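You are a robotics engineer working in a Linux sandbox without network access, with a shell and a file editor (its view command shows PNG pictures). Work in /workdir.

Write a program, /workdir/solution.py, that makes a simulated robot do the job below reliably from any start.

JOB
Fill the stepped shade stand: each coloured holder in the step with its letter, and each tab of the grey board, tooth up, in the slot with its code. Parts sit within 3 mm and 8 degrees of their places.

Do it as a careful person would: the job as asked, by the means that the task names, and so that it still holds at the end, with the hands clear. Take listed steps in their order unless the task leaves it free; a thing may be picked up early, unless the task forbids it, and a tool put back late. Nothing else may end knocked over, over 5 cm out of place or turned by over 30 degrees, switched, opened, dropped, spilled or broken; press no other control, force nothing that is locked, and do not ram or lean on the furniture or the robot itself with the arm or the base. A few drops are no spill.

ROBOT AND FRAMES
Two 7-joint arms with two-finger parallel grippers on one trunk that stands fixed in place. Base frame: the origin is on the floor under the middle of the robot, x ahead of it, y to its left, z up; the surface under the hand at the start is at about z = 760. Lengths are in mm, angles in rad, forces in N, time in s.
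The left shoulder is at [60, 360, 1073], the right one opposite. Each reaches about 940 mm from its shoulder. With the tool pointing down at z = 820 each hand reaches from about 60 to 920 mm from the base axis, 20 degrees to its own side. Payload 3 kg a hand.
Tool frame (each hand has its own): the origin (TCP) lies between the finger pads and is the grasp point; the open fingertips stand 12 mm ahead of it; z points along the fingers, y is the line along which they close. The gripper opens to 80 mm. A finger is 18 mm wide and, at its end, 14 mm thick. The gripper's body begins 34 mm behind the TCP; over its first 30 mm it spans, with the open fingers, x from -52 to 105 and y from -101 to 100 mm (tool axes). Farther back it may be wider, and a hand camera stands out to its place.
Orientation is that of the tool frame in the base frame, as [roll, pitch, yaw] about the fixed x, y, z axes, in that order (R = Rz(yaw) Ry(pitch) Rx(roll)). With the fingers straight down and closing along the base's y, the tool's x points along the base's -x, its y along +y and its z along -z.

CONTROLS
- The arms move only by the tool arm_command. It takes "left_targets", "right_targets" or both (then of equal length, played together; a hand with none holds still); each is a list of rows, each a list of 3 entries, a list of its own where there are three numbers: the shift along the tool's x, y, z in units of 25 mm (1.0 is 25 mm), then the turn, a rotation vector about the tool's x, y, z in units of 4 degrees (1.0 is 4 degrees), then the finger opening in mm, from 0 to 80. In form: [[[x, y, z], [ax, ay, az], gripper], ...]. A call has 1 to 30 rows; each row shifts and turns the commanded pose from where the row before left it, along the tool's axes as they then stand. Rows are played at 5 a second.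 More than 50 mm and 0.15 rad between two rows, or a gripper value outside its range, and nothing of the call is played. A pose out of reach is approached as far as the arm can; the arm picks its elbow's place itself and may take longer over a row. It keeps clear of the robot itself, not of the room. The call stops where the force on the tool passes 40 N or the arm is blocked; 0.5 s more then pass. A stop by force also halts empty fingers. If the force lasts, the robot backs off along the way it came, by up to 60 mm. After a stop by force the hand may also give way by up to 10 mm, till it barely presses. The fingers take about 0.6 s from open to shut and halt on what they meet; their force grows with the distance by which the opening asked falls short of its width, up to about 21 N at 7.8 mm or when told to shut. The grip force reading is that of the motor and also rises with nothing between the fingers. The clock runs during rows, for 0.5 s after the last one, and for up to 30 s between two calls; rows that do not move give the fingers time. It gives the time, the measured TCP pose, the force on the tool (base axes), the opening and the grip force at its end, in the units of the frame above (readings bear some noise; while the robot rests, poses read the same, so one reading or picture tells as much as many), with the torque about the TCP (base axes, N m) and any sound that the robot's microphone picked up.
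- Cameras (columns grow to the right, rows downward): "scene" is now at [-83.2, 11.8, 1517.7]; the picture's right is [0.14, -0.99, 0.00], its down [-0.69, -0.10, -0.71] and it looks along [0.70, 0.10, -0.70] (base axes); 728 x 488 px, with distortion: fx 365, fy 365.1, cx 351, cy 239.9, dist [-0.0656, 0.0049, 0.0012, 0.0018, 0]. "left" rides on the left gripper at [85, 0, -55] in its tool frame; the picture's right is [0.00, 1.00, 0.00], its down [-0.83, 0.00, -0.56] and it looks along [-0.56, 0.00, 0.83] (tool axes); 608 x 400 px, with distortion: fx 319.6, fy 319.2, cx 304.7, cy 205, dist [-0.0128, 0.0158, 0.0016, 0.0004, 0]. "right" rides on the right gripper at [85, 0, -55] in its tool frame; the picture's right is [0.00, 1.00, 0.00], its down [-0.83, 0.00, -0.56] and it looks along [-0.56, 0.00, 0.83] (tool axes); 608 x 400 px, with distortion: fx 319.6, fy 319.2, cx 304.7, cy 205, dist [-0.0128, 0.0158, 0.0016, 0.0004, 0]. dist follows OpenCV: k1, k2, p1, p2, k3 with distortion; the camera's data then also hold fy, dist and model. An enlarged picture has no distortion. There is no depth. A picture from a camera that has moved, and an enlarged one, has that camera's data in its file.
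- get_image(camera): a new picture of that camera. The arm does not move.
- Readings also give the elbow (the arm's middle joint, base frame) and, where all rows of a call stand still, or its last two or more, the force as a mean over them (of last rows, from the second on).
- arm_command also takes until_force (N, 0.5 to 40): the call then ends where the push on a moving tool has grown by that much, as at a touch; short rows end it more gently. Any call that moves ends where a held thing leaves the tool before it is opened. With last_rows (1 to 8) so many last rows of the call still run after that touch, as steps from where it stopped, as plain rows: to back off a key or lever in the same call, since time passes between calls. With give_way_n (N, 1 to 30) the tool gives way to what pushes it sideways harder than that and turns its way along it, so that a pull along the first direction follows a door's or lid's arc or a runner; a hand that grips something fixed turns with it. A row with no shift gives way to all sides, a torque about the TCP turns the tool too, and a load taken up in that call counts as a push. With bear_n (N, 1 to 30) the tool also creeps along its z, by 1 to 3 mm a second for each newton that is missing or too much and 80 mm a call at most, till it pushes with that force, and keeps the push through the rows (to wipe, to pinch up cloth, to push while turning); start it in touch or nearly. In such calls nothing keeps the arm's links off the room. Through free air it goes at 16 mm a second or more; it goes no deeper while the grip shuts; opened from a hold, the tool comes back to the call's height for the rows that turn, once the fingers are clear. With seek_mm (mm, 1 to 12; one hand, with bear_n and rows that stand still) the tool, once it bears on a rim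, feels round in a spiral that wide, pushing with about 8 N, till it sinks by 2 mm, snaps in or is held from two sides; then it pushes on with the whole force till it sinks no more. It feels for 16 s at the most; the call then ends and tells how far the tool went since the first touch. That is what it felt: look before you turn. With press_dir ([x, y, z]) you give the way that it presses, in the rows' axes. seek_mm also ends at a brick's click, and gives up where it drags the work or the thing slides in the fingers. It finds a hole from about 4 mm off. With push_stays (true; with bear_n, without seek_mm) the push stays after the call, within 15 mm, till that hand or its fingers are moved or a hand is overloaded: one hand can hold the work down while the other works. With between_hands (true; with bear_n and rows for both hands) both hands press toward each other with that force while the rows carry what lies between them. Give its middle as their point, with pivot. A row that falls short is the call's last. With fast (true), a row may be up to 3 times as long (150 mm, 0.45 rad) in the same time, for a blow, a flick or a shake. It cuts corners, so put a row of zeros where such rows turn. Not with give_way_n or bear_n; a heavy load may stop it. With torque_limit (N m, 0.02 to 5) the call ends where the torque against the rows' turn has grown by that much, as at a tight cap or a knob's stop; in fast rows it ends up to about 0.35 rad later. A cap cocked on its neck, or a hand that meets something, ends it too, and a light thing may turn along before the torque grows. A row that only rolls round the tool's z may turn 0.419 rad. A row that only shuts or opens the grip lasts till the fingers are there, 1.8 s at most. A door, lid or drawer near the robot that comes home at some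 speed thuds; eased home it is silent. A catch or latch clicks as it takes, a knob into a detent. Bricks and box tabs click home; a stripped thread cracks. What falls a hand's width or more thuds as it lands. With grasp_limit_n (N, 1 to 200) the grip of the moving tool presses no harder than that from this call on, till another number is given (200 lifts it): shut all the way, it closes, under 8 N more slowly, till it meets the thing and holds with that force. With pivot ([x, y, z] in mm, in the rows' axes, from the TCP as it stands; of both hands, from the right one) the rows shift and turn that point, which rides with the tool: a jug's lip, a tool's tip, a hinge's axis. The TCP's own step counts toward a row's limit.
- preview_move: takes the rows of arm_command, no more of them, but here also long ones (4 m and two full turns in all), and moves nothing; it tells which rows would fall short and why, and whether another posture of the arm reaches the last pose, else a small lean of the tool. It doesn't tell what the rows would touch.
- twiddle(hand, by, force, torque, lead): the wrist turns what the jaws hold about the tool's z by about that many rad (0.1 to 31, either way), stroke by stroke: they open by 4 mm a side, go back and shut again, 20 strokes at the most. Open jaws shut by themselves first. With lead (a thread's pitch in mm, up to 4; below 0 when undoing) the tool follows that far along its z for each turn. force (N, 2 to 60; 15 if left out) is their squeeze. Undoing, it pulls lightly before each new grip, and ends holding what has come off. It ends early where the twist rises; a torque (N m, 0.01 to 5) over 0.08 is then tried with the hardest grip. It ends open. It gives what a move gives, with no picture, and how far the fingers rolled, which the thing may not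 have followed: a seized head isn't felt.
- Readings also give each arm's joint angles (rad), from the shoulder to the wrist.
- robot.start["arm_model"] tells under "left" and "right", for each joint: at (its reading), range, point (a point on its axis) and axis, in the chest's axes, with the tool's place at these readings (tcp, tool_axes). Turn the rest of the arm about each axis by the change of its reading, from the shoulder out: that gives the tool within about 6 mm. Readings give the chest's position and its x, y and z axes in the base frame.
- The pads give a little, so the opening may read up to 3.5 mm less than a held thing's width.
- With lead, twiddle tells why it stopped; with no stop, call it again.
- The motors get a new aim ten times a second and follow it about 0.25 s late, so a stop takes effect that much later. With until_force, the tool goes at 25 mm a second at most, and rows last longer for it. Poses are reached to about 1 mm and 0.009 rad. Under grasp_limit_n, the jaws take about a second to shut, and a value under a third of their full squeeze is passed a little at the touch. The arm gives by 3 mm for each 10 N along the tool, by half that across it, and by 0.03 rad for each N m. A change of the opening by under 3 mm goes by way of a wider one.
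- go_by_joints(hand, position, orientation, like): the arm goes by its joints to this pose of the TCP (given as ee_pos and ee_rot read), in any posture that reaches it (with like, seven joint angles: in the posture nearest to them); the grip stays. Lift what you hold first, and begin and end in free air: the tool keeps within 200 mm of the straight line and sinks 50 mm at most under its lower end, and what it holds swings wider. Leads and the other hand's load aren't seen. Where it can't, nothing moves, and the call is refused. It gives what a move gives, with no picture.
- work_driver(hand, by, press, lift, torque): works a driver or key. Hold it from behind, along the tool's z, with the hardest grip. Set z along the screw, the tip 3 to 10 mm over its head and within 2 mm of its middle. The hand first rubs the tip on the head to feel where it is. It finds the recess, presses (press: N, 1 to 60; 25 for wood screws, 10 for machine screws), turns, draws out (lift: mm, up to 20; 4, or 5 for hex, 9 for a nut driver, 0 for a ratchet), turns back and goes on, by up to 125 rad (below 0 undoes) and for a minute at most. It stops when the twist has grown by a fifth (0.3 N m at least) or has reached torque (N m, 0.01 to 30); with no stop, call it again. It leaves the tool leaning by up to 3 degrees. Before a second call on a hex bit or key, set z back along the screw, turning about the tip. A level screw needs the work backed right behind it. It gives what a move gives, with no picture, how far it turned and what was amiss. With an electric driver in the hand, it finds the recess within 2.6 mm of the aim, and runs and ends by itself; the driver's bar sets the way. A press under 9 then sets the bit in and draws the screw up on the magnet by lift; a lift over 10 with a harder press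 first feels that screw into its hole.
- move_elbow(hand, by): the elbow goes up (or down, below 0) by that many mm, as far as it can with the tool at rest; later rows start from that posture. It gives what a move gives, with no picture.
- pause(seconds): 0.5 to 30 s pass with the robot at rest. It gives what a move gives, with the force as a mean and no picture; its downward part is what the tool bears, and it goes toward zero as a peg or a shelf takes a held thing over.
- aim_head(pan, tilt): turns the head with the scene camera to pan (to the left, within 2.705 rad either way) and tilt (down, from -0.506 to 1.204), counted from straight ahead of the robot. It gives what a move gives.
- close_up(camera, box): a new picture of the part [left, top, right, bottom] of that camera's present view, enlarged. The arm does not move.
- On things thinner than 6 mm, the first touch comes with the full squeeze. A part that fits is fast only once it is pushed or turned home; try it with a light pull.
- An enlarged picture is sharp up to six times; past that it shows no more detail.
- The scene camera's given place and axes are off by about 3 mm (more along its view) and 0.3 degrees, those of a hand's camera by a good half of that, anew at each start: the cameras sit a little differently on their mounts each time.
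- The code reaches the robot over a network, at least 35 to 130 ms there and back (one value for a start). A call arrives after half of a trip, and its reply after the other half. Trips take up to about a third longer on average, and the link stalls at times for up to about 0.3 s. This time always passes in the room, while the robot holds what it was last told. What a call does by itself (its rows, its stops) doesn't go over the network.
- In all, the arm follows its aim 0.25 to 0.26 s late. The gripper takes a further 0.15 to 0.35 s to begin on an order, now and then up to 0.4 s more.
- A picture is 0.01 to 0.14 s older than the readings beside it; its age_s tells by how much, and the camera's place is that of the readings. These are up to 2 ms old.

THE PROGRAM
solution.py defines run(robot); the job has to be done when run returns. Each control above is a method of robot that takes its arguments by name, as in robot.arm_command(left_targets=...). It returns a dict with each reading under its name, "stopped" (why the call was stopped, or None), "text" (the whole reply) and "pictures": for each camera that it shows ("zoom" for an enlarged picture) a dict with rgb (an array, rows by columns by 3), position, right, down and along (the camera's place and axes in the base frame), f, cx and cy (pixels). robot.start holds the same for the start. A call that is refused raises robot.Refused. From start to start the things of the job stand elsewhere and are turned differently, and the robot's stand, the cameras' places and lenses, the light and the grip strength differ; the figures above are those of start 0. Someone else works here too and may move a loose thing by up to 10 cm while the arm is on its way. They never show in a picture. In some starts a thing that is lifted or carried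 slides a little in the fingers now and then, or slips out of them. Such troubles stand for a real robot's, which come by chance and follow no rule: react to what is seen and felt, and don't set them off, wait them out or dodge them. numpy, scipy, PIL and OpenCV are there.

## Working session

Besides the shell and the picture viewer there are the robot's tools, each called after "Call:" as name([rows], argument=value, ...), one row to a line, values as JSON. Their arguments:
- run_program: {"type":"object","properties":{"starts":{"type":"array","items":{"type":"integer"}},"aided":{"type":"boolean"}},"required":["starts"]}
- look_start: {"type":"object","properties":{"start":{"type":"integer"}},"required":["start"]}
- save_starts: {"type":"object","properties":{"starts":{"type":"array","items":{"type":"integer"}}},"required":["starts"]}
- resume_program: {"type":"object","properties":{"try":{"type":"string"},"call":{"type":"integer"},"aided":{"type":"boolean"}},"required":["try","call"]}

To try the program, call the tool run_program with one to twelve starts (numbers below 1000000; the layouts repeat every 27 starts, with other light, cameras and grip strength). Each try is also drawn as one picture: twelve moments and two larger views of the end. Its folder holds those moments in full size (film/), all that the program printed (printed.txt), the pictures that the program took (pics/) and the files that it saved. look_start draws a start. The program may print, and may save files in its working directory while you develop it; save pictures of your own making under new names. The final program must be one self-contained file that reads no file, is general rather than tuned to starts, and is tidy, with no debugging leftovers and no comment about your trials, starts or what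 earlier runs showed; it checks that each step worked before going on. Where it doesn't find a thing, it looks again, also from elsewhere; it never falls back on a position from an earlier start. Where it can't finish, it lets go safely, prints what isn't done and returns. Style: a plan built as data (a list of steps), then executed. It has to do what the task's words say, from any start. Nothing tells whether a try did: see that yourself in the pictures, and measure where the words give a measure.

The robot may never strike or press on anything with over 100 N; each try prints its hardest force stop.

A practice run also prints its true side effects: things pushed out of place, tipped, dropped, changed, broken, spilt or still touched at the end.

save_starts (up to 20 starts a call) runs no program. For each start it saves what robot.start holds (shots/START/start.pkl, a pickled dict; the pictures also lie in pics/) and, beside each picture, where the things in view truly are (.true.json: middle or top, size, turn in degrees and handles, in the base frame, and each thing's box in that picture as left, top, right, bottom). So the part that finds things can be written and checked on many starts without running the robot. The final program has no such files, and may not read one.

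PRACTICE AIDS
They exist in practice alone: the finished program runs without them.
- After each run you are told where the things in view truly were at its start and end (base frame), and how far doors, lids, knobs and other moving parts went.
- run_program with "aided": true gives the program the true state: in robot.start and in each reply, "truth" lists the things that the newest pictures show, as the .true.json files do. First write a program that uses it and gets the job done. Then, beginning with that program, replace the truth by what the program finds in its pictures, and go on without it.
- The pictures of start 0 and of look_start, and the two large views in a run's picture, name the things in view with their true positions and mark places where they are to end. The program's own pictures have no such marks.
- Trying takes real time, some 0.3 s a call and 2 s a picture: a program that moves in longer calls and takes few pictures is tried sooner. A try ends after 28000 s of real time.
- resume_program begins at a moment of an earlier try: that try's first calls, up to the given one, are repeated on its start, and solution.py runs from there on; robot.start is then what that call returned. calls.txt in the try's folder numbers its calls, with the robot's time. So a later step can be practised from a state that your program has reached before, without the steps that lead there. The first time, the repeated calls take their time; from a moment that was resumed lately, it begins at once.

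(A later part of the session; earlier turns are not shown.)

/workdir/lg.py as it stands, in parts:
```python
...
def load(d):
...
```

Call:
run_program(starts=[279,306,272,273,278,282,287,289])

```text
start 279: the program ran to its end; ended at 1031 s after 476 calls; force stops 0; side effects: none; picture: runs/022_start279/film.png
truly, at the start (base frame, mm): sample tab middle [648.0, 102.0, 794.0], turned -90.0 degrees; sample tab middle [700.0, 136.0, 794.0], turned -90.0 degrees; sample tab middle [648.0, -148.0, 794.0], turned -90.0 degrees; sample tab middle [700.0, -182.0, 794.0], turned -90.0 degrees; tab holder middle [603.0, -298.0, 772.0], turned 45.0 degrees; sample tab middle [648.0, -216.0, 794.0], turned -90.0 degrees; sample tab middle [700.0, 68.0, 794.0], turned -90.0 degrees; sample tab middle [700.0, -216.0, 794.0], turned -90.0 degrees; sample tab middle [648.0, 136.0, 794.0], turned -90.0 degrees; tab holder middle [594.0, 161.0, 778.0], turned -115.0 degrees; sample tab middle [700.0, -148.0, 794.0], turned -90.0 degrees; sample tab middle [648.0, -182.0, 794.0], turned -90.0 degrees; sample tab middle [648.0, 68.0, 794.0], turned -90.0 degrees; sample tab middle [700.0, 102.0, 794.0], turned -90.0 degrees; tab holder middle [756.0, -192.0, 773.0], turned -82.0 degrees; pink flask lid middle [688.0, -393.0, 975.0], turned -90.0 degrees
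truly, at the end (base frame, mm): sample tab middle [640.0, -2.0, 814.0], turned -90.0 degrees; sample tab middle [640.0, -27.0, 814.0], turned -90.0 degrees; sample tab middle [640.0, -52.0, 814.0], turned -90.0 degrees; sample tab middle [640.0, -77.0, 814.0], turned -90.0 degrees; tab holder middle [634.0, -40.0, 788.0], turned -90.0 degrees; sample tab middle [678.0, -2.0, 825.0], turned -91.0 degrees; sample tab middle [678.0, -28.0, 825.0], turned -90.0 degrees; sample tab middle [678.0, -52.0, 825.0], turned -90.0 degrees; sample tab middle [678.0, -78.0, 825.0], turned -90.0 degrees; tab holder middle [672.0, -40.0, 799.0], turned -90.0 degrees; sample tab middle [716.0, -3.0, 836.0], turned -90.0 degrees; sample tab middle [716.0, -28.0, 836.0], turned -90.0 degrees; sample tab middle [716.0, -53.0, 836.0], turned -90.0 degrees; sample tab middle [716.0, -78.0, 836.0], turned -91.0 degrees; tab holder middle [710.0, -40.0, 810.0], turned -90.0 degrees; pink flask lid middle [688.0, -393.0, 975.0], turned -90.0 degrees
truly, parts that move: lamp head turns from 0 (shut) to 35 (open) degrees: -0 at the start, -0 to -0 on the way, -0 at the end; lamp button slides from 0 (shut) to 3 (open) mm: -0 at the start, -0 to -0 on the way, -0 at the end; powder jar lid turns from 0 (shut) to 170 (open) degrees: 128 at the start, 128 to 128 on the way, 128 at the end; tweezers slide lock slides from 0 (shut) to 80 (open) mm: 0 at the start, 0 to 0.6 on the way, 0.6 at the end; locking tweezers leaf turns from 0 (shut) to 4 (open) degrees: 4.5 at the start, 4.5 to 4.5 on the way, 4.5 at the end
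holder C: holder C is not properly between the fingers
All holders and tabs are in their places.

start 306: the program ran to its end; ended at 876 s after 390 calls; force stops 0; side effects: none; picture: runs/022_start306/film.png
truly, at the start (base frame, mm): sample tab middle [648.0, 102.0, 794.0], turned -90.0 degrees; sample tab middle [700.0, 136.0, 794.0], turned -90.0 degrees; sample tab middle [648.0, -148.0, 794.0], turned -90.0 degrees; sample tab middle [700.0, -182.0, 794.0], turned -90.0 degrees; tab holder middle [603.0, -298.0, 772.0], turned 45.0 degrees; sample tab middle [648.0, -216.0, 794.0], turned -90.0 degrees; sample tab middle [700.0, 68.0, 794.0], turned -90.0 degrees; sample tab middle [700.0, -216.0, 794.0], turned -90.0 degrees; sample tab middle [648.0, 136.0, 794.0], turned -90.0 degrees; tab holder middle [594.0, 161.0, 778.0], turned -115.0 degrees; sample tab middle [700.0, -148.0, 794.0], turned -90.0 degrees; sample tab middle [648.0, -182.0, 794.0], turned -90.0 degrees; sample tab middle [648.0, 68.0, 794.0], turned -90.0 degrees; sample tab middle [700.0, 102.0, 794.0], turned -90.0 degrees; tab holder middle [756.0, -192.0, 773.0], turned -82.0 degrees; pink flask lid middle [688.0, -393.0, 975.0], turned -90.0 degrees
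truly, at the end (base frame, mm): sample tab middle [640.0, -2.0, 814.0], turned -90.0 degrees; sample tab middle [640.0, -27.0, 814.0], turned -90.0 degrees; sample tab middle [640.0, -52.0, 814.0], turned -90.0 degrees; sample tab middle [640.0, -77.0, 814.0], turned -90.0 degrees; tab holder middle [634.0, -40.0, 788.0], turned -90.0 degrees; sample tab middle [678.0, -3.0, 825.0], turned -90.0 degrees; sample tab middle [678.0, -28.0, 825.0], turned -90.0 degrees; sample tab middle [678.0, -53.0, 825.0], turned -90.0 degrees; sample tab middle [678.0, -78.0, 825.0], turned -90.0 degrees; tab holder middle [672.0, -40.0, 799.0], turned -90.0 degrees; sample tab middle [716.0, -2.0, 836.0], turned -90.0 degrees; sample tab middle [715.0, -27.0, 836.0], turned -90.0 degrees; sample tab middle [716.0, -52.0, 836.0], turned -89.0 degrees; sample tab middle [716.0, -77.0, 836.0], turned -89.0 degrees; tab holder middle [710.0, -40.0, 810.0], turned -90.0 degrees; pink flask lid middle [688.0, -393.0, 975.0], turned -90.0 degrees
truly, parts that move: lamp head turns from 0 (shut) to 35 (open) degrees: -0 at the start, -0 to -0 on the way, -0 at the end; powder jar lid turns from 0 (shut) to 170 (open) degrees: 128 at the start, 128 to 128 on the way, 128 at the end; tweezers slide lock slides from 0 (shut) to 80 (open) mm: 0 at the start, 0 to 0.1 on the way, 0.1 at the end; locking tweezers leaf turns from 0 (shut) to 4 (open) degrees: 4.5 at the start, 4.5 to 4.5 on the way, 4.5 at the end
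All holders and tabs are in their places.

start 272: the program ran to its end; ended at 689 s after 374 calls; force stops 0; side effects: none; picture: runs/022_start272/film.png
truly, at the start (base frame, mm): sample tab middle [698.0, 152.0, 794.0], turned -90.0 degrees; sample tab middle [750.0, 186.0, 794.0], turned -90.0 degrees; sample tab middle [698.0, -98.0, 794.0], turned -90.0 degrees; sample tab middle [750.0, -132.0, 794.0], turned -90.0 degrees; tab holder middle [619.0, -159.0, 778.0], turned -105.0 degrees; sample tab middle [698.0, -166.0, 794.0], turned -90.0 degrees; sample tab middle [750.0, 118.0, 794.0], turned -90.0 degrees; sample tab middle [750.0, -166.0, 794.0], turned -90.0 degrees; sample tab middle [698.0, 186.0, 794.0], turned -90.0 degrees; tab holder middle [645.0, 235.0, 776.0], turned 74.0 degrees; sample tab middle [750.0, -98.0, 794.0], turned -90.0 degrees; sample tab middle [698.0, -132.0, 794.0], turned -90.0 degrees; sample tab middle [698.0, 118.0, 794.0], turned -90.0 degrees; sample tab middle [750.0, 152.0, 794.0], turned -90.0 degrees; tab holder middle [595.0, 44.0, 778.0], turned -94.0 degrees; pink flask lid middle [738.0, -343.0, 975.0], turned -90.0 degrees
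truly, at the end (base frame, mm): sample tab middle [690.0, 47.0, 814.0], turned -90.0 degrees; sample tab middle [690.0, 22.0, 814.0], turned -90.0 degrees; sample tab middle [690.0, -3.0, 814.0], turned -90.0 degrees; sample tab middle [690.0, -28.0, 814.0], turned -90.0 degrees; tab holder middle [684.0, 10.0, 788.0], turned -90.0 degrees; sample tab middle [728.0, 47.0, 825.0], turned -90.0 degrees; sample tab middle [728.0, 22.0, 825.0], turned -90.0 degrees; sample tab middle [728.0, -3.0, 825.0], turned -90.0 degrees; sample tab middle [728.0, -28.0, 825.0], turned -91.0 degrees; tab holder middle [722.0, 10.0, 799.0], turned -90.0 degrees; sample tab middle [766.0, 48.0, 836.0], turned -90.0 degrees; sample tab middle [766.0, 22.0, 836.0], turned -90.0 degrees; sample tab middle [766.0, -2.0, 836.0], turned -90.0 degrees; sample tab middle [766.0, -28.0, 836.0], turned -90.0 degrees; tab holder middle [760.0, 10.0, 810.0], turned -90.0 degrees; pink flask lid middle [738.0, -343.0, 975.0], turned -90.0 degrees
truly, parts that move: lamp head turns from 0 (shut) to 35 (open) degrees: -0 at the start, -0 to -0 on the way, -0 at the end; lamp button slides from 0 (shut) to 3 (open) mm: -0 at the start, -0 to -0 on the way, -0 at the end; powder jar lid turns from 0 (shut) to 170 (open) degrees: 128 at the start, 128 to 128 on the way, 128 at the end; tweezers slide lock slides from 0 (shut) to 80 (open) mm: 0 at the start, 0 to 0 on the way, 0 at the end
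All holders and tabs are in their places.

start 273: the program ran to its end; ended at 711 s after 364 calls; force stops 0; side effects: none; picture: runs/022_start273/film.png
truly, at the start (base frame, mm): sample tab middle [648.0, 152.0, 794.0], turned -90.0 degrees; sample tab middle [700.0, 186.0, 794.0], turned -90.0 degrees; sample tab middle [648.0, -98.0, 794.0], turned -90.0 degrees; sample tab middle [700.0, -132.0, 794.0], turned -90.0 degrees; tab holder middle [569.0, -280.0, 772.0], turned 38.0 degrees; sample tab middle [648.0, -166.0, 794.0], turned -90.0 degrees; sample tab middle [700.0, 118.0, 794.0], turned -90.0 degrees; sample tab middle [700.0, -166.0, 794.0], turned -90.0 degrees; sample tab middle [648.0, 186.0, 794.0], turned -90.0 degrees; tab holder middle [556.0, 240.0, 776.0], turned -105.0 degrees; sample tab middle [700.0, -98.0, 794.0], turned -90.0 degrees; sample tab middle [648.0, -132.0, 794.0], turned -90.0 degrees; sample tab middle [648.0, 118.0, 794.0], turned -90.0 degrees; sample tab middle [700.0, 152.0, 794.0], turned -90.0 degrees; tab holder middle [560.0, -114.0, 778.0], turned -148.0 degrees; pink flask lid middle [688.0, -343.0, 975.0], turned -90.0 degrees
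truly, at the end (base frame, mm): sample tab middle [640.0, 47.0, 814.0], turned -90.0 degrees; sample tab middle [640.0, 22.0, 814.0], turned -90.0 degrees; sample tab middle [640.0, -3.0, 814.0], turned -90.0 degrees; sample tab middle [641.0, -28.0, 814.0], turned -90.0 degrees; tab holder middle [634.0, 10.0, 788.0], turned -90.0 degrees; sample tab middle [678.0, 47.0, 825.0], turned -90.0 degrees; sample tab middle [678.0, 22.0, 825.0], turned -90.0 degrees; sample tab middle [678.0, -3.0, 825.0], turned -90.0 degrees; sample tab middle [678.0, -28.0, 825.0], turned -91.0 degrees; tab holder middle [672.0, 10.0, 799.0], turned -90.0 degrees; sample tab middle [716.0, 47.0, 836.0], turned -90.0 degrees; sample tab middle [716.0, 22.0, 836.0], turned -90.0 degrees; sample tab middle [716.0, -3.0, 836.0], turned -89.0 degrees; sample tab middle [716.0, -28.0, 836.0], turned -90.0 degrees; tab holder middle [710.0, 10.0, 810.0], turned -90.0 degrees; pink flask lid middle [688.0, -343.0, 975.0], turned -90.0 degrees
truly, parts that move: lamp head turns from 0 (shut) to 35 (open) degrees: -0 at the start, -0 to -0 on the way, -0 at the end; powder jar lid turns from 0 (shut) to 170 (open) degrees: 128 at the start, 128 to 128 on the way, 128 at the end; tweezers slide lock slides from 0 (shut) to 80 (open) mm: 0 at the start, 0 to 0 on the way, 0 at the end
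calibrate the hand cameras: the letters of the steps are not clear
All holders and tabs are in their places.

start 278: the program ran to its end; ended at 634 s after 325 calls; force stops 0; side effects: none; picture: runs/022_start278/film.png
truly, at the start (base frame, mm): sample tab middle [648.0, 52.0, 794.0], turned -90.0 degrees; sample tab middle [700.0, 86.0, 794.0], turned -90.0 degrees; sample tab middle [648.0, -198.0, 794.0], turned -90.0 degrees; sample tab middle [700.0, -232.0, 794.0], turned -90.0 degrees; tab holder middle [554.0, -160.0, 778.0], turned -80.0 degrees; sample tab middle [648.0, -266.0, 794.0], turned -90.0 degrees; sample tab middle [700.0, 18.0, 794.0], turned -90.0 degrees; sample tab middle [700.0, -266.0, 794.0], turned -90.0 degrees; sample tab middle [648.0, 86.0, 794.0], turned -90.0 degrees; tab holder middle [719.0, 218.0, 772.0], turned 92.0 degrees; sample tab middle [700.0, -198.0, 794.0], turned -90.0 degrees; sample tab middle [648.0, -232.0, 794.0], turned -90.0 degrees; sample tab middle [648.0, 18.0, 794.0], turned -90.0 degrees; sample tab middle [700.0, 52.0, 794.0], turned -90.0 degrees; tab holder middle [757.0, -15.0, 775.0], turned 88.0 degrees; pink flask lid middle [688.0, -443.0, 975.0], turned -90.0 degrees
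truly, at the end (base frame, mm): sample tab middle [640.0, -53.0, 814.0], turned -90.0 degrees; sample tab middle [640.0, -78.0, 814.0], turned -90.0 degrees; sample tab middle [640.0, -103.0, 814.0], turned -89.0 degrees; sample tab middle [640.0, -128.0, 814.0], turned -90.0 degrees; tab holder middle [634.0, -90.0, 788.0], turned -90.0 degrees; sample tab middle [678.0, -53.0, 825.0], turned -90.0 degrees; sample tab middle [678.0, -78.0, 825.0], turned -91.0 degrees; sample tab middle [678.0, -103.0, 825.0], turned -90.0 degrees; sample tab middle [678.0, -128.0, 825.0], turned -90.0 degrees; tab holder middle [672.0, -90.0, 799.0], turned -90.0 degrees; sample tab middle [716.0, -52.0, 836.0], turned -89.0 degrees; sample tab middle [716.0, -77.0, 836.0], turned -90.0 degrees; sample tab middle [716.0, -102.0, 836.0], turned -90.0 degrees; sample tab middle [716.0, -127.0, 836.0], turned -90.0 degrees; tab holder middle [710.0, -90.0, 810.0], turned -90.0 degrees; pink flask lid middle [688.0, -443.0, 975.0], turned -90.0 degrees
truly, parts that move: lamp head turns from 0 (shut) to 35 (open) degrees: -0 at the start, -0 to -0 on the way, -0 at the end; powder jar lid turns from 0 (shut) to 170 (open) degrees: 128 at the start, 128 to 128 on the way, 128 at the end; tweezers slide lock slides from 0 (shut) to 80 (open) mm: 0 at the start, 0 to 0 on the way, 0 at the end
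All holders and tabs are in their places.

start 282: the program ran to its end; ended at 784 s after 416 calls; force stops 0; side effects: none; picture: runs/022_start282/film.png
truly, at the start (base frame, mm): sample tab middle [698.0, 102.0, 794.0], turned -90.0 degrees; sample tab middle [750.0, 136.0, 794.0], turned -90.0 degrees; sample tab middle [698.0, -148.0, 794.0], turned -90.0 degrees; sample tab middle [750.0, -182.0, 794.0], turned -90.0 degrees; tab holder middle [637.0, -352.0, 772.0], turned -173.0 degrees; sample tab middle [698.0, -216.0, 794.0], turned -90.0 degrees; sample tab middle [750.0, 68.0, 794.0], turned -90.0 degrees; sample tab middle [750.0, -216.0, 794.0], turned -90.0 degrees; sample tab middle [698.0, 136.0, 794.0], turned -90.0 degrees; tab holder middle [716.0, 240.0, 772.0], turned -156.0 degrees; sample tab middle [750.0, -148.0, 794.0], turned -90.0 degrees; sample tab middle [698.0, -182.0, 794.0], turned -90.0 degrees; sample tab middle [698.0, 68.0, 794.0], turned -90.0 degrees; sample tab middle [750.0, 102.0, 794.0], turned -90.0 degrees; tab holder middle [615.0, -40.0, 778.0], turned -90.0 degrees; pink flask lid middle [738.0, -393.0, 975.0], turned -90.0 degrees
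truly, at the end (base frame, mm): sample tab middle [690.0, -3.0, 814.0], turned -90.0 degrees; sample tab middle [690.0, -28.0, 814.0], turned -90.0 degrees; sample tab middle [690.0, -53.0, 814.0], turned -90.0 degrees; sample tab middle [689.0, -78.0, 814.0], turned -90.0 degrees; tab holder middle [684.0, -40.0, 788.0], turned -90.0 degrees; sample tab middle [728.0, -2.0, 825.0], turned -90.0 degrees; sample tab middle [728.0, -28.0, 825.0], turned -90.0 degrees; sample tab middle [728.0, -52.0, 825.0], turned -90.0 degrees; sample tab middle [729.0, -78.0, 825.0], turned -90.0 degrees; tab holder middle [722.0, -40.0, 799.0], turned -90.0 degrees; sample tab middle [766.0, -2.0, 836.0], turned -90.0 degrees; sample tab middle [766.0, -27.0, 836.0], turned -90.0 degrees; sample tab middle [766.0, -52.0, 836.0], turned -90.0 degrees; sample tab middle [766.0, -78.0, 836.0], turned -89.0 degrees; tab holder middle [760.0, -40.0, 810.0], turned -90.0 degrees; pink flask lid middle [738.0, -393.0, 975.0], turned -90.0 degrees
truly, parts that move: lamp head turns from 0 (shut) to 35 (open) degrees: -0 at the start, -0 to -0 on the way, -0 at the end; lamp button slides from 0 (shut) to 3 (open) mm: -0 at the start, -0 to -0 on the way, -0 at the end; powder jar lid turns from 0 (shut) to 170 (open) degrees: 128 at the start, 128 to 128 on the way, 128 at the end; tweezers slide lock slides from 0 (shut) to 80 (open) mm: 0 at the start, 0 to 0 on the way, 0 at the end
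tab C1: tab C1 is not properly between the fingers
All holders and tabs are in their places.

start 287: the program ran to its end; ended at 722 s after 381 calls; force stops 0; side effects: none; picture: runs/022_start287/film.png
truly, at the start (base frame, mm): sample tab middle [748.0, 252.0, 794.0], turned -90.0 degrees; sample tab middle [800.0, 286.0, 794.0], turned -90.0 degrees; sample tab middle [748.0, 2.0, 794.0], turned -90.0 degrees; sample tab middle [800.0, -32.0, 794.0], turned -90.0 degrees; tab holder middle [687.0, -40.0, 778.0], turned -109.0 degrees; sample tab middle [748.0, -66.0, 794.0], turned -90.0 degrees; sample tab middle [800.0, 218.0, 794.0], turned -90.0 degrees; sample tab middle [800.0, -66.0, 794.0], turned -90.0 degrees; sample tab middle [748.0, 286.0, 794.0], turned -90.0 degrees; tab holder middle [661.0, 313.0, 778.0], turned 104.0 degrees; sample tab middle [800.0, 2.0, 794.0], turned -90.0 degrees; sample tab middle [748.0, -32.0, 794.0], turned -90.0 degrees; sample tab middle [748.0, 218.0, 794.0], turned -90.0 degrees; sample tab middle [800.0, 252.0, 794.0], turned -90.0 degrees; tab holder middle [769.0, -151.0, 772.0], turned 10.0 degrees; pink flask lid middle [788.0, -243.0, 975.0], turned -90.0 degrees
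truly, at the end (base frame, mm): sample tab middle [740.0, 148.0, 814.0], turned -90.0 degrees; sample tab middle [740.0, 123.0, 814.0], turned -90.0 degrees; sample tab middle [739.0, 98.0, 814.0], turned -90.0 degrees; sample tab middle [740.0, 73.0, 814.0], turned -91.0 degrees; tab holder middle [734.0, 110.0, 788.0], turned -90.0 degrees; sample tab middle [778.0, 147.0, 825.0], turned -90.0 degrees; sample tab middle [778.0, 122.0, 825.0], turned -91.0 degrees; sample tab middle [778.0, 97.0, 825.0], turned -90.0 degrees; sample tab middle [778.0, 72.0, 825.0], turned -90.0 degrees; tab holder middle [772.0, 110.0, 799.0], turned -90.0 degrees; sample tab middle [816.0, 147.0, 836.0], turned -90.0 degrees; sample tab middle [816.0, 122.0, 836.0], turned -90.0 degrees; sample tab middle [816.0, 97.0, 836.0], turned -90.0 degrees; sample tab middle [816.0, 72.0, 836.0], turned -90.0 degrees; tab holder middle [810.0, 110.0, 810.0], turned -90.0 degrees
truly, parts that move: lamp head turns from 0 (shut) to 35 (open) degrees: -0 at the start, -0 to -0 on the way, -0 at the end; lamp button slides from 0 (shut) to 3 (open) mm: -0 at the start, -0 to -0 on the way, -0 at the end; powder jar lid turns from 0 (shut) to 170 (open) degrees: 128 at the start, 128 to 128 on the way, 128 at the end; tweezers slide lock slides from 0 (shut) to 80 (open) mm: 0 at the start, 0 to 0 on the way, 0 at the end
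All holders and tabs are in their places.

start 289: the program ran to its end; ended at 749 s after 401 calls; force stops 0; side effects: none; picture: runs/022_start289/film.png
truly, at the start (base frame, mm): sample tab middle [648.0, 102.0, 794.0], turned -90.0 degrees; sample tab middle [700.0, 136.0, 794.0], turned -90.0 degrees; sample tab middle [648.0, -148.0, 794.0], turned -90.0 degrees; sample tab middle [700.0, -182.0, 794.0], turned -90.0 degrees; tab holder middle [507.0, -221.0, 772.0], turned 99.0 degrees; sample tab middle [648.0, -216.0, 794.0], turned -90.0 degrees; sample tab middle [700.0, 68.0, 794.0], turned -90.0 degrees; sample tab middle [700.0, -216.0, 794.0], turned -90.0 degrees; sample tab middle [648.0, 136.0, 794.0], turned -90.0 degrees; tab holder middle [564.0, 130.0, 778.0], turned 165.0 degrees; sample tab middle [700.0, -148.0, 794.0], turned -90.0 degrees; sample tab middle [648.0, -182.0, 794.0], turned -90.0 degrees; sample tab middle [648.0, 68.0, 794.0], turned -90.0 degrees; sample tab middle [700.0, 102.0, 794.0], turned -90.0 degrees; tab holder middle [553.0, -65.0, 778.0], turned -153.0 degrees; lamp head middle [723.0, 390.0, 1257.0], turned to -0.0 degrees (shut 0.0, open 35.0)
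truly, at the end (base frame, mm): sample tab middle [640.0, -3.0, 814.0], turned -90.0 degrees; sample tab middle [640.0, -27.0, 814.0], turned -90.0 degrees; sample tab middle [640.0, -52.0, 814.0], turned -89.0 degrees; sample tab middle [640.0, -77.0, 814.0], turned -90.0 degrees; tab holder middle [634.0, -40.0, 788.0], turned -90.0 degrees; sample tab middle [678.0, -3.0, 825.0], turned -90.0 degrees; sample tab middle [678.0, -28.0, 825.0], turned -90.0 degrees; sample tab middle [678.0, -53.0, 825.0], turned -90.0 degrees; sample tab middle [678.0, -78.0, 825.0], turned -90.0 degrees; tab holder middle [672.0, -40.0, 799.0], turned -90.0 degrees; sample tab middle [715.0, -3.0, 836.0], turned -90.0 degrees; sample tab middle [716.0, -28.0, 836.0], turned -90.0 degrees; sample tab middle [716.0, -53.0, 836.0], turned -90.0 degrees; sample tab middle [717.0, -78.0, 836.0], turned -90.0 degrees; tab holder middle [710.0, -40.0, 810.0], turned -90.0 degrees; pink flask lid middle [688.0, -393.0, 975.0], turned -90.0 degrees
truly, parts that move: lamp head turns from 0 (shut) to 35 (open) degrees: -0 at the start, -0 to -0 on the way, -0 at the end; powder jar lid turns from 0 (shut) to 170 (open) degrees: 128 at the start, 128 to 128 on the way, 128 at the end; tweezers slide lock slides from 0 (shut) to 80 (open) mm: 0 at the start, 0 to 0 on the way, 0 at the end
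tab A4: something is in the way of the fingers
tab B3: the left arm stopped: the arm fell short
put a tab into holder B: the left arm stopped: the arm fell short
All holders and tabs are in their places.
```

```bash
cd /workdir; for s in 279 306; do echo == $s; grep -a -v "watch\|settled\|STEP put" runs/022_start$s/notes.txt | awk '/STEP seat holder C/{f++} f==1' | awk '!($3=="makeshift" && $8>25)' | head -32 | cut -c1-170; done; grep -a "SKIP\|board seen\|END" runs/022*/notes.txt | cut -c1-120
```

```text
== 279
[153 t339.8] STEP seat holder C
[153 t339.8] makeshift holder C left -90 19.38 [0.07, -1.85, 4.79, -9.33, -20.92, -9.78]
[153 t339.8] makeshift holder C left -90 15.73 [0.04, -1.31, 4.31, -11.28, -18.9, -9.54]
[153 t339.8] makeshift holder C left -90 15.08 [0.1, -6.18, 4.51, -10.0, -17.51, -8.86]
[153 t339.8] makeshift holder C right 90 24.2 [0.12, -3.65, 3.92, -1.5, -24.74, -9.19]
[153 t339.8] drag holder C 13.72 right [753.94, -158.94, 806.02] [0.25, -0.23, -0.94] -131.89 [0.93, 59.99, 0.0]
[153 t339.8] detour [278.95, 0.0]
[157 t387.8] dragged [755.4, -98.6, 804.0] [2.3, -1.5, 5.5]
[160 t392.9] inspect holder C 0.71 [-2.71, -2.97, 2.26] [2.72, -1.5, 3.24]
[160 t392.9] makeshift holder C left -90 19.04 [0.47, -10.69, 3.51, 0.71, -22.17, -1.81]
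[160 t392.9] makeshift holder C left 90 13.2 [0.26, 6.31, 4.74, -4.62, -28.88, -6.74]
[160 t392.9] makeshift holder C right -90 9.17 [0.35, -2.26, 4.48, 1.93, -6.21, -0.23]
[160 t392.9] makeshift holder C right 90 15.42 [0.31, 3.08, 4.33, -1.65, -30.26, -5.88]
[160 t392.9] leg holder C right [-14.39, 17.01, 12.0] [0.99, -0.11, -0.0] 24.0 [-60.49, 126.51, 12.0]
[162 t427.9] hover holder C 0.64 [0.03, 1.12, -1.52] [-0.96, 1.53, -3.5]
[162 t427.9] both holder C [754.41, -135.24, 773.94] [-2.82, 59.34, 5.59]
[165 t433.3] gripped holder C 20.2 -0.5 -3.09 [5.9, 0.4, 2.4]
[165 t433.3] TROUBLE holder C holder C is not properly between the fingers
[171 t444.6] inspect holder C 0.25 [-5.97, 3.19, 3.78] [6.94, 1.01, -2.55]
[171 t444.6] guess holder C 1 [756.02, -135.45, 778.0]
[173 t447.2] rests [0.81, 0.66, 0.61, 0.49, 0.33, 0.3] 17
[173 t447.2] search holder C 0.92 [754.5, -134.02, 773.49] [-3.1, 62.58, 5.64]
[173 t447.2] makeshift holder C left -90 19.65 [0.06, -1.08, 4.91, -10.44, -18.06, -10.58]
[173 t447.2] makeshift holder C left -90 15.38 [0.11, -0.63, 4.44, -9.52, -14.87, -9.91]
[173 t447.2] makeshift holder C left -90 17.78 [0.11, -1.63, 4.77, -7.26, -16.5, -9.25]
[173 t447.2] makeshift holder C left 90 21.34 [0.01, -0.16, 4.21, -10.43, -22.31, -9.68]
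[173 t447.2] leg holder C left [-15.35, 6.74, 12.0] [0.97, -0.26, -0.0] 24.0 [-82.0, 0.0, 12.0]
[175 t482.4] detour [316.5, 25.2]
[178 t490.2] hover holder C 0.73 [-0.05, -0.02, 0.84] [0.29, -0.5, 0.08]
[178 t490.2] both holder C [754.44, -134.27, 774.06] [-2.95, 62.26, 5.47]
[181 t495.8] gripped holder C 25.0 -0.26 0.51 [0.9, -0.5, 0.5]
[181 t495.8] way up 0 0 0 37
== 306
[149 t329.5] STEP seat holder C
[149 t329.5] makeshift holder C left -90 18.7 [0.03, -0.03, 3.73, -7.02, -21.65, -7.21]
[149 t329.5] makeshift holder C left 90 20.04 [0.03, 2.38, 4.75, -7.71, -22.25, -9.05]
[149 t329.5] makeshift holder C right 90 12.42 [0.11, -2.53, 4.12, -7.98, -15.09, -7.25]
[149 t329.5] makeshift holder C right 90 12.24 [0.06, -0.46, 4.84, -8.06, -16.78, -7.43]
[149 t329.5] makeshift holder C right 90 12.04 [0.11, -0.22, 3.99, -7.59, -13.98, -7.33]
[149 t329.5] makeshift holder C left -90 18.94 [0.03, -0.45, 4.01, -7.85, -18.93, -8.92]
[149 t329.5] makeshift holder C left 90 19.84 [0.03, 1.7, 4.3, -7.0, -22.76, -8.58]
[149 t329.5] drag holder C 3.64 right [749.57, -166.6, 807.31] [0.21, -0.37, -0.91] -117.67 [1.5, 59.98, 0.0]
[149 t329.5] detour [278.95, 0.0]
[154 t378.6] dragged [752.3, -106.8, 801.1] [0.3, -1.4, 4.6]
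[157 t384.6] inspect holder C 0.46 [6.04, -3.11, -1.83] [0.93, 4.59, 3.29]
[157 t384.6] guess holder C 1 [757.11, -131.8, 778.0]
[160 t389.1] rests [0.96, 0.57, 0.56, 0.42, 0.42] 5
[160 t389.1] search holder C 0.96 [758.95, -141.92, 772.19] [-5.54, 90.27, 5.09]
[160 t389.1] makeshift holder C right 90 21.5 [0.91, 19.41, 2.6, 12.26, -21.08, 3.2]
[160 t389.1] makeshift holder C right 90 12.28 [0.34, -0.71, 4.29, -6.61, -14.37, -7.79]
[160 t389.1] makeshift holder C right 90 20.55 [0.63, 2.14, 4.7, 15.56, -21.32, -0.95]
[160 t389.1] leg holder C right [-15.14, 17.16, 12.0] [0.97, -0.25, 0.0] 24.0 [-82.0, 0.0, 12.0]
[162 t421.1] hover holder C 0.87 [-0.16, -0.54, 0.8] [0.05, -1.82, -1.04]
[162 t421.1] both holder C [758.97, -142.04, 772.08] [-5.65, 90.11, 4.9]
[164 t425.3] gripped holder C 24.1 -0.16 0.07 [-0.4, 0.4, 1.4]
[164 t425.3] way up 0 0 0 85
[164 t425.3] way up -6 0 0 29
[164 t425.3] way up -6 0 -6 0
[167 t430.1] held holder C 24.1 0.97 [-0.85, 0.1, 0.72] [-0.1, 3.91, 0.01]
[169 t433.4] entered False [-0.06, 0.03, 0.32] [-0.3, 0.2, 0.2] 24.1
[173 t439.1] inspect holder C 0.9 [0.14, 0.78, 0.2] [0.59, 0.32, -0.41]
[173 t439.1] leg holder C right [-9.0, -20.0, 12.0] [1.0, 0.0, 0.0] 24.0 [-43.51, -143.49, 50.0]
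[175 t461.8] hover holder C 0.64 [-0.22, 0.35, -4.02] [-0.21, -0.32, -1.97]
[175 t461.8] both holder C [570.07, -39.52, 774.62] [-1.95, 88.75, -2.57]
[177 t466.1] gripped holder C 23.6 -0.84 -0.13 [0.0, 0.5, 0.8]
runs/022_start272/notes.txt:[2 t5.9] SKIP 0
runs/022_start272/notes.txt:[4 t5.9] board seen 0.84 [697.04, 5.01, 766.0]
runs/022_start272/notes.txt:[374 t688.6] END cpu 155.75 wall 1633.53
runs/022_start273/notes.txt:[2 t5.5] SKIP 0
runs/022_start273/notes.txt:[4 t5.5] board seen 0.81 [637.79, 6.26, 766.0]
runs/022_start273/notes.txt:[364 t711.3] END cpu 176.32 wall 1611.94
runs/022_start278/notes.txt:[2 t6.0] SKIP 0
runs/022_start278/notes.txt:[4 t6.0] board seen 0.91 [636.02, -89.12, 766.0]
runs/022_start278/notes.txt:[325 t634.2] END cpu 155.62 wall 1509.26
runs/022_start279/notes.txt:[2 t5.5] SKIP 3
runs/022_start279/notes.txt:[10 t13.9] board seen 0.92 [642.58, -42.1, 766.0]
runs/022_start279/notes.txt:[476 t1031.2] END cpu 526.32 wall 2521.17
runs/022_start282/notes.txt:[2 t5.4] SKIP 0
runs/022_start282/notes.txt:[4 t5.4] board seen 0.89 [688.97, -39.7, 766.0]
runs/022_start282/notes.txt:[416 t784.0] END cpu 178.2 wall 1815.14
runs/022_start287/notes.txt:[2 t5.6] SKIP 3
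runs/022_start287/notes.txt:[10 t14.9] board seen 0.75 [741.13, 105.5, 766.0]
runs/022_start287/notes.txt:[381 t721.5] END cpu 164.77 wall 1702.38
runs/022_start289/notes.txt:[2 t5.4] SKIP 0
runs/022_start289/notes.txt:[4 t5.4] board seen 0.89 [645.33, -36.59, 766.0]
runs/022_start289/notes.txt:[401 t748.6] END cpu 186.56 wall 1732.74
runs/022_start306/notes.txt:[2 t5.2] SKIP 0
runs/022_start306/notes.txt:[4 t5.2] board seen 0.77 [632.26, -33.42, 766.0]
runs/022_start306/notes.txt:[390 t875.7] END cpu 426.34 wall 2141.35
```

```bash
cd /workdir; for s in 273 282 289; do echo == $s; grep -a -B7 -A7 "TROUBLE" runs/022_start$s/notes.txt | cut -c1-200; done
```

```text
== 273
[79 t137.5] watch right [670.81, 11.58, 789.36] 0.01 [630.05, 11.43, 936.92] 0.03 3.78
[81 t142.0] watch left [670.81, 11.58, 789.36] 3.08 [711.67, 16.65, 936.67] -159.53 5.47
[82 t146.6] detour [233.33, 0.0]
[85 t155.0] watch left [670.81, 11.58, 789.36] 0.69 [659.86, -20.39, 935.76] -106.15 31.92
[88 t159.6] watch left [670.81, 11.58, 789.36] 0.09 [658.37, 50.87, 936.79] -86.13 5.54
[90 t162.5] watch left [670.81, 11.58, 789.36] 0.01 [630.05, 11.43, 936.92] 0.03 3.78
[92 t166.9] calibrated 8 4.02 [1.14, -1.65, -1.35, -0.0, 0.0, 0.0, -0.76, 0.48, 0.66, -0.0, -0.0, 0.0, 1.11, -1.34, 3.68, 0.0, 0.0, -0.0]
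[92 t166.9] TROUBLE calibrate the hand cameras the letters of the steps are not clear
[92 t166.9] watch right [671.95, 10.01, 788.01] 3.08 [712.84, 4.68, 935.3] -200.4 5.36
[96 t180.5] watch right [671.95, 10.01, 788.01] 0.68 [660.97, 41.61, 934.49] -253.78 31.78
[98 t184.0] watch right [671.95, 10.01, 788.01] 0.09 [659.61, -29.67, 935.34] 86.2 5.42
[100 t186.7] watch right [671.95, 10.01, 788.01] 0.01 [631.2, 9.69, 935.57] 0.05 3.78
[102 t190.9] watch left [671.95, 10.01, 788.01] 3.08 [712.75, 15.35, 935.33] -159.59 5.37
[104 t196.8] detour [250.0, 0.0]
[107 t205.2] watch left [671.95, 10.01, 788.01] 0.69 [660.99, -21.94, 934.41] -106.16 31.91
== 282
[284 t552.2] inspect tab B4 0.87 [0.7, 0.32, 0.21] [-0.1, 2.82, 0.66]
[284 t552.2] STEP put a tab into holder C
[284 t552.2] leg tab C1 right [0.0, 0.0, 46.0] [-0.26, 0.0, -0.97] 9.6 [8.0, -176.0, 0.0]
[284 t552.2] detour [230.0, 0.0]
[287 t565.8] carrier the board 0.83 [-0.03, 0.54, 0.0] -0.0
[289 t569.7] gripped tab C1 8.6 -0.29 0.45 [-0.3, -0.8, 0.0]
[289 t569.7] way up 0 0 0 0
[291 t573.2] TROUBLE tab C1 tab C1 is not properly between the fingers
[293 t575.8] watch right [697.29, -215.87, 818.41] 0.46 [677.51, -205.7, 898.6] 11.39 11.6
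[295 t578.8] inspect tab C1 0.29 [2.88, 0.93, -0.78] [0.84, -0.03, 1.41]
[295 t578.8] watch right [698.21, -215.98, 794.75] 0.46 [678.43, -205.8, 874.95] 11.39 11.6
[297 t581.2] inspect tab C1 -0.16 [-2.17, 0.06, 1.44] [-0.41, 3.43, -0.8]
[297 t581.2] watch right [697.19, -215.83, 780.0] 0.41 [698.47, -188.0, 882.29] 44.01 25.48
[299 t584.8] label tab C1 0.94 [697.19, -215.83, 780.0]
[303 t587.8] tab found 2 0.74 [668.89, -211.77, 769.31] [-0.93, -0.26, 0.25]
== 289
[165 t325.3] entered False [0.46, -0.76, 4.77] [1.3, 1.9, 1.4] 23.6
[167 t327.7] watch right [709.89, -39.82, 809.71] 0.62 [718.89, -39.72, 900.57] -0.04 14.2
[169 t332.6] carrier the stand 0.95 [0.4, -0.33, -0.0] -0.0
[169 t332.6] inspect holder C 0.87 [0.05, 0.01, 0.26] [0.71, -0.79, 0.28]
[169 t332.6] STEP put a tab into holder A
[169 t332.6] leg tab A4 right [0.0, 0.0, 46.0] [0.0, 0.0, -1.0] 9.6 [6.1, -37.5, 10.0]
[171 t337.7] carrier the board 0.78 [0.12, -0.16, 0.01] 0.0
[172 t340.8] TROUBLE tab A4 something is in the way of the fingers
[173 t341.7] watch right [700.16, -182.17, 794.37] 0.46 [680.42, -171.87, 874.56] 11.35 11.64
[175 t344.4] inspect tab A4 0.9 [0.1, 0.06, -0.15] [0.13, 0.29, 0.05]
[175 t344.4] leg tab A4 right [0.0, 0.0, 46.0] [0.0, 0.0, -1.0] 9.6 [6.1, -37.5, 10.0]
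[177 t346.6] carrier the board 0.79 [-0.1, 0.13, -0.0] -0.0
[180 t351.9] gripped tab A4 8.4 -0.23 -0.13 [-0.3, 0.4, 0.1]
[180 t351.9] way up 0 0 0 0
[183 t355.7] held tab A4 8.4 0.96 [0.33, -0.1, 0.2] [-1.12, 0.74, -0.01]
--
[244 t458.6] STEP seat holder A
[244 t458.6] STEP seat holder B
[244 t458.6] STEP seat holder C
[244 t458.6] STEP free the tabs that would be boxed in
[244 t458.6] STEP put a tab into holder B
[244 t458.6] leg tab B3 right [0.0, 0.0, 40.0] [0.0, 0.0, -1.0] 9.6 [6.1, -12.5, 10.0]
[244 t458.6] detour [216.67, 0.0]
[245 t471.6] TROUBLE tab B3 the left arm stopped: the arm fell short
[246 t472.6] watch left [699.99, -216.21, 794.54] 0.99 [677.29, -196.4, 872.12] 23.43 19.56
[247 t474.6] detour [265.22, 248.39]
[247 t474.6] detour [265.22, 248.39, 1.54]
[248 t481.7] TROUBLE put a tab into holder B the left arm stopped: the arm fell short
[248 t481.7] leg tab B2 left [0.0, 0.0, 37.5] [0.0, -0.0, -1.0] 3.0 [6.1, 12.5, 10.0]
[250 t488.3] carrier the board 0.8 [-0.01, -0.06, 0.04] -0.0
[254 t494.0] gripped tab B2 2.2 -0.24 0.26 [-0.4, 0.4, 0.7]
[254 t494.0] way up 0 0 0 0
[257 t497.3] held tab B2 2.2 0.98 [-0.27, -0.04, 0.17] [0.29, -0.41, -0.02]
[257 t497.3] carrier holder B 0.91 [-0.2, -0.42, 0.0] -0.0
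[259 t499.7] settled 2.5 [0.65, 0.19, 0.25]
```

```bash
cd /workdir; export OMP_NUM_THREADS=1; python3 - <<'E'
import lg,numpy as np
np.set_printoptions(suppress=True,precision=2,linewidth=170)
L=lg.load('runs/022_start289')
for i in (171,172,173,243,244,245,246,247,248,249):
    n,kw,r=L[i];print(i,n,{k:(len(v) if isinstance(v,list) else v) for k,v in kw.items()},r.get('t'),r.get('stopped'))
    if n!='close_up':
        s='left' if i>200 else 'right'
        print('    ',r[s+'_ee_pos'],r[s+'_ee_rot'],r[s+'_joint angles'],r[s+'_force'],'|',r['text'][:330].replace('\n',' ') if i in(172,245,248) else '')
E
grep -a "^\[24[0-9]" runs/022_start289/notes.txt | cut -c1-200 | head; python3 lg.py runs/022_start273 2 1 92 111:116
```

```text
171 close_up {'camera': 'right', 'box': 4} None None
172 arm_command {'right_targets': 10, 'until_force': 5} 340.8 None
     [704.8, -182.7, 809.6] [-3.14, -0.002, 3.14] [0.332, 0.721, -0.07, 1.719, 0.068, 0.707, 0.23] [0.0, -0.1, -0.3] | t: 340.8 left_ee_pos: [385.9, 447.3, 939.9] left_ee_rot: [-3.139, -0.004, 2.353] left_force: [-0.4, -0.6, 0.2] left_moment: [0.02, 0.02, 0.0] left_gripper_width: 80.1 left_grip_force: 0.1 left_joint angles: [0.014, -0.44, -0.318, 2.883, -0.211, 0.693, -0.899] left_elbow: [-3.9, 387.0, 1395.3] right_ee_pos: [704.8, -182.7, 809.6]
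173 arm_command {'right_targets': 2} 341.7 None
     [703.6, -182.5, 856.3] [-3.14, -0.002, 3.14] [0.337, 0.63, -0.075, 1.738, 0.059, 0.777, 0.236] [0.5, -1.5, -0.6] | 
243 arm_command {'left_targets': 14} 458.6 None
     [621.0, -63.3, 894.8] [2.969, 0.112, 2.927] [0.871, 0.672, -0.223, 1.585, -0.084, 0.88, 0.545] [0.2, 0.3, -0.3] | 
244 close_up {'camera': 'left', 'box': 4} None None
245 arm_command {'left_targets': 24} 471.6 None
     [384.5, 451.5, 932.9] [-3.14, -0.002, 2.356] [0.284, -0.478, -0.646, 2.878, -0.442, 0.709, -0.745] [-0.8, -0.3, 0.4] | t: 471.6 left_ee_pos: [384.5, 451.5, 932.9] left_ee_rot: [-3.14, -0.002, 2.356] left_force: [-0.8, -0.3, 0.4] left_mean force: [-0.18, 0.75, -0.28] left_moment: [-0.04, 0.0, 0.01] left_gripper_width: 80.0 left_grip_force: 0.0 left_joint angles: [0.284, -0.478, -0.646, 2.878, -0.442, 0.709, -0.745] left_elbow: [-12.5, 430.7, 1382
246 arm_command {'right_targets': 2} 472.6 None
     [384.8, 451.2, 932.9] [-3.14, -0.002, 2.356] [0.284, -0.478, -0.644, 2.878, -0.442, 0.709, -0.745] [-0.2, 0.5, 0.2] | 
247 move_elbow {'hand': 'left', 'by': 300} 474.6 None
     [384.5, 451.3, 932.9] [-3.14, -0.002, 2.354] [0.164, -0.447, -0.506, 2.885, -0.34, 0.684, -0.819] [0.0, 0.4, 1.1] | 
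248 arm_command {'left_targets': 30} 481.7 None
     [679.3, -194.0, 879.1] [-2.805, 0.052, -2.71] [0.85, 1.011, -0.208, 1.108, 0.38, 0.728, 0.942] [0.0, 0.2, -0.3] | t: 481.7 left_ee_pos: [679.3, -194.0, 879.1] left_ee_rot: [-2.805, 0.052, -2.71] left_force: [0.0, 0.2, -0.3] left_moment: [-0.07, 0.02, 0.02] left_gripper_width: 80.0 left_grip_force: 0.0 left_joint angles: [0.85, 1.011, -0.208, 1.108, 0.38, 0.728, 0.942] left_elbow: [276.8, 139.5, 1172.8] right_ee_pos: [385.3, -449.4, 985.5] r
249 arm_command {'left_targets': 19} 488.3 None
     [699.3, 65.8, 848.9] [3.137, 0.007, 1.574] [0.401, 0.738, 0.035, 1.567, -0.026, 0.829, -1.122] [-0.1, -0.6, 0.0] | 
[240 t451.2] entered False [0.1, -0.08, 0.86] [-0.1, 0.8, -0.6] 2.3
[242 t453.8] watch left [640.08, -52.23, 814.35] 0.45 [620.33, -62.37, 894.56] -11.4 11.57
[244 t458.6] inspect tab A3 0.88 [0.76, -0.24, -0.17] [0.2, 0.51, 0.91]
[244 t458.6] STEP seat holder A
[244 t458.6] STEP seat holder B
[244 t458.6] STEP seat holder C
[244 t458.6] STEP free the tabs that would be boxed in
[244 t458.6] STEP put a tab into holder B
[244 t458.6] leg tab B3 right [0.0, 0.0, 40.0] [0.0, 0.0, -1.0] 9.6 [6.1, -12.5, 10.0]
[244 t458.6] detour [216.67, 0.0]
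```

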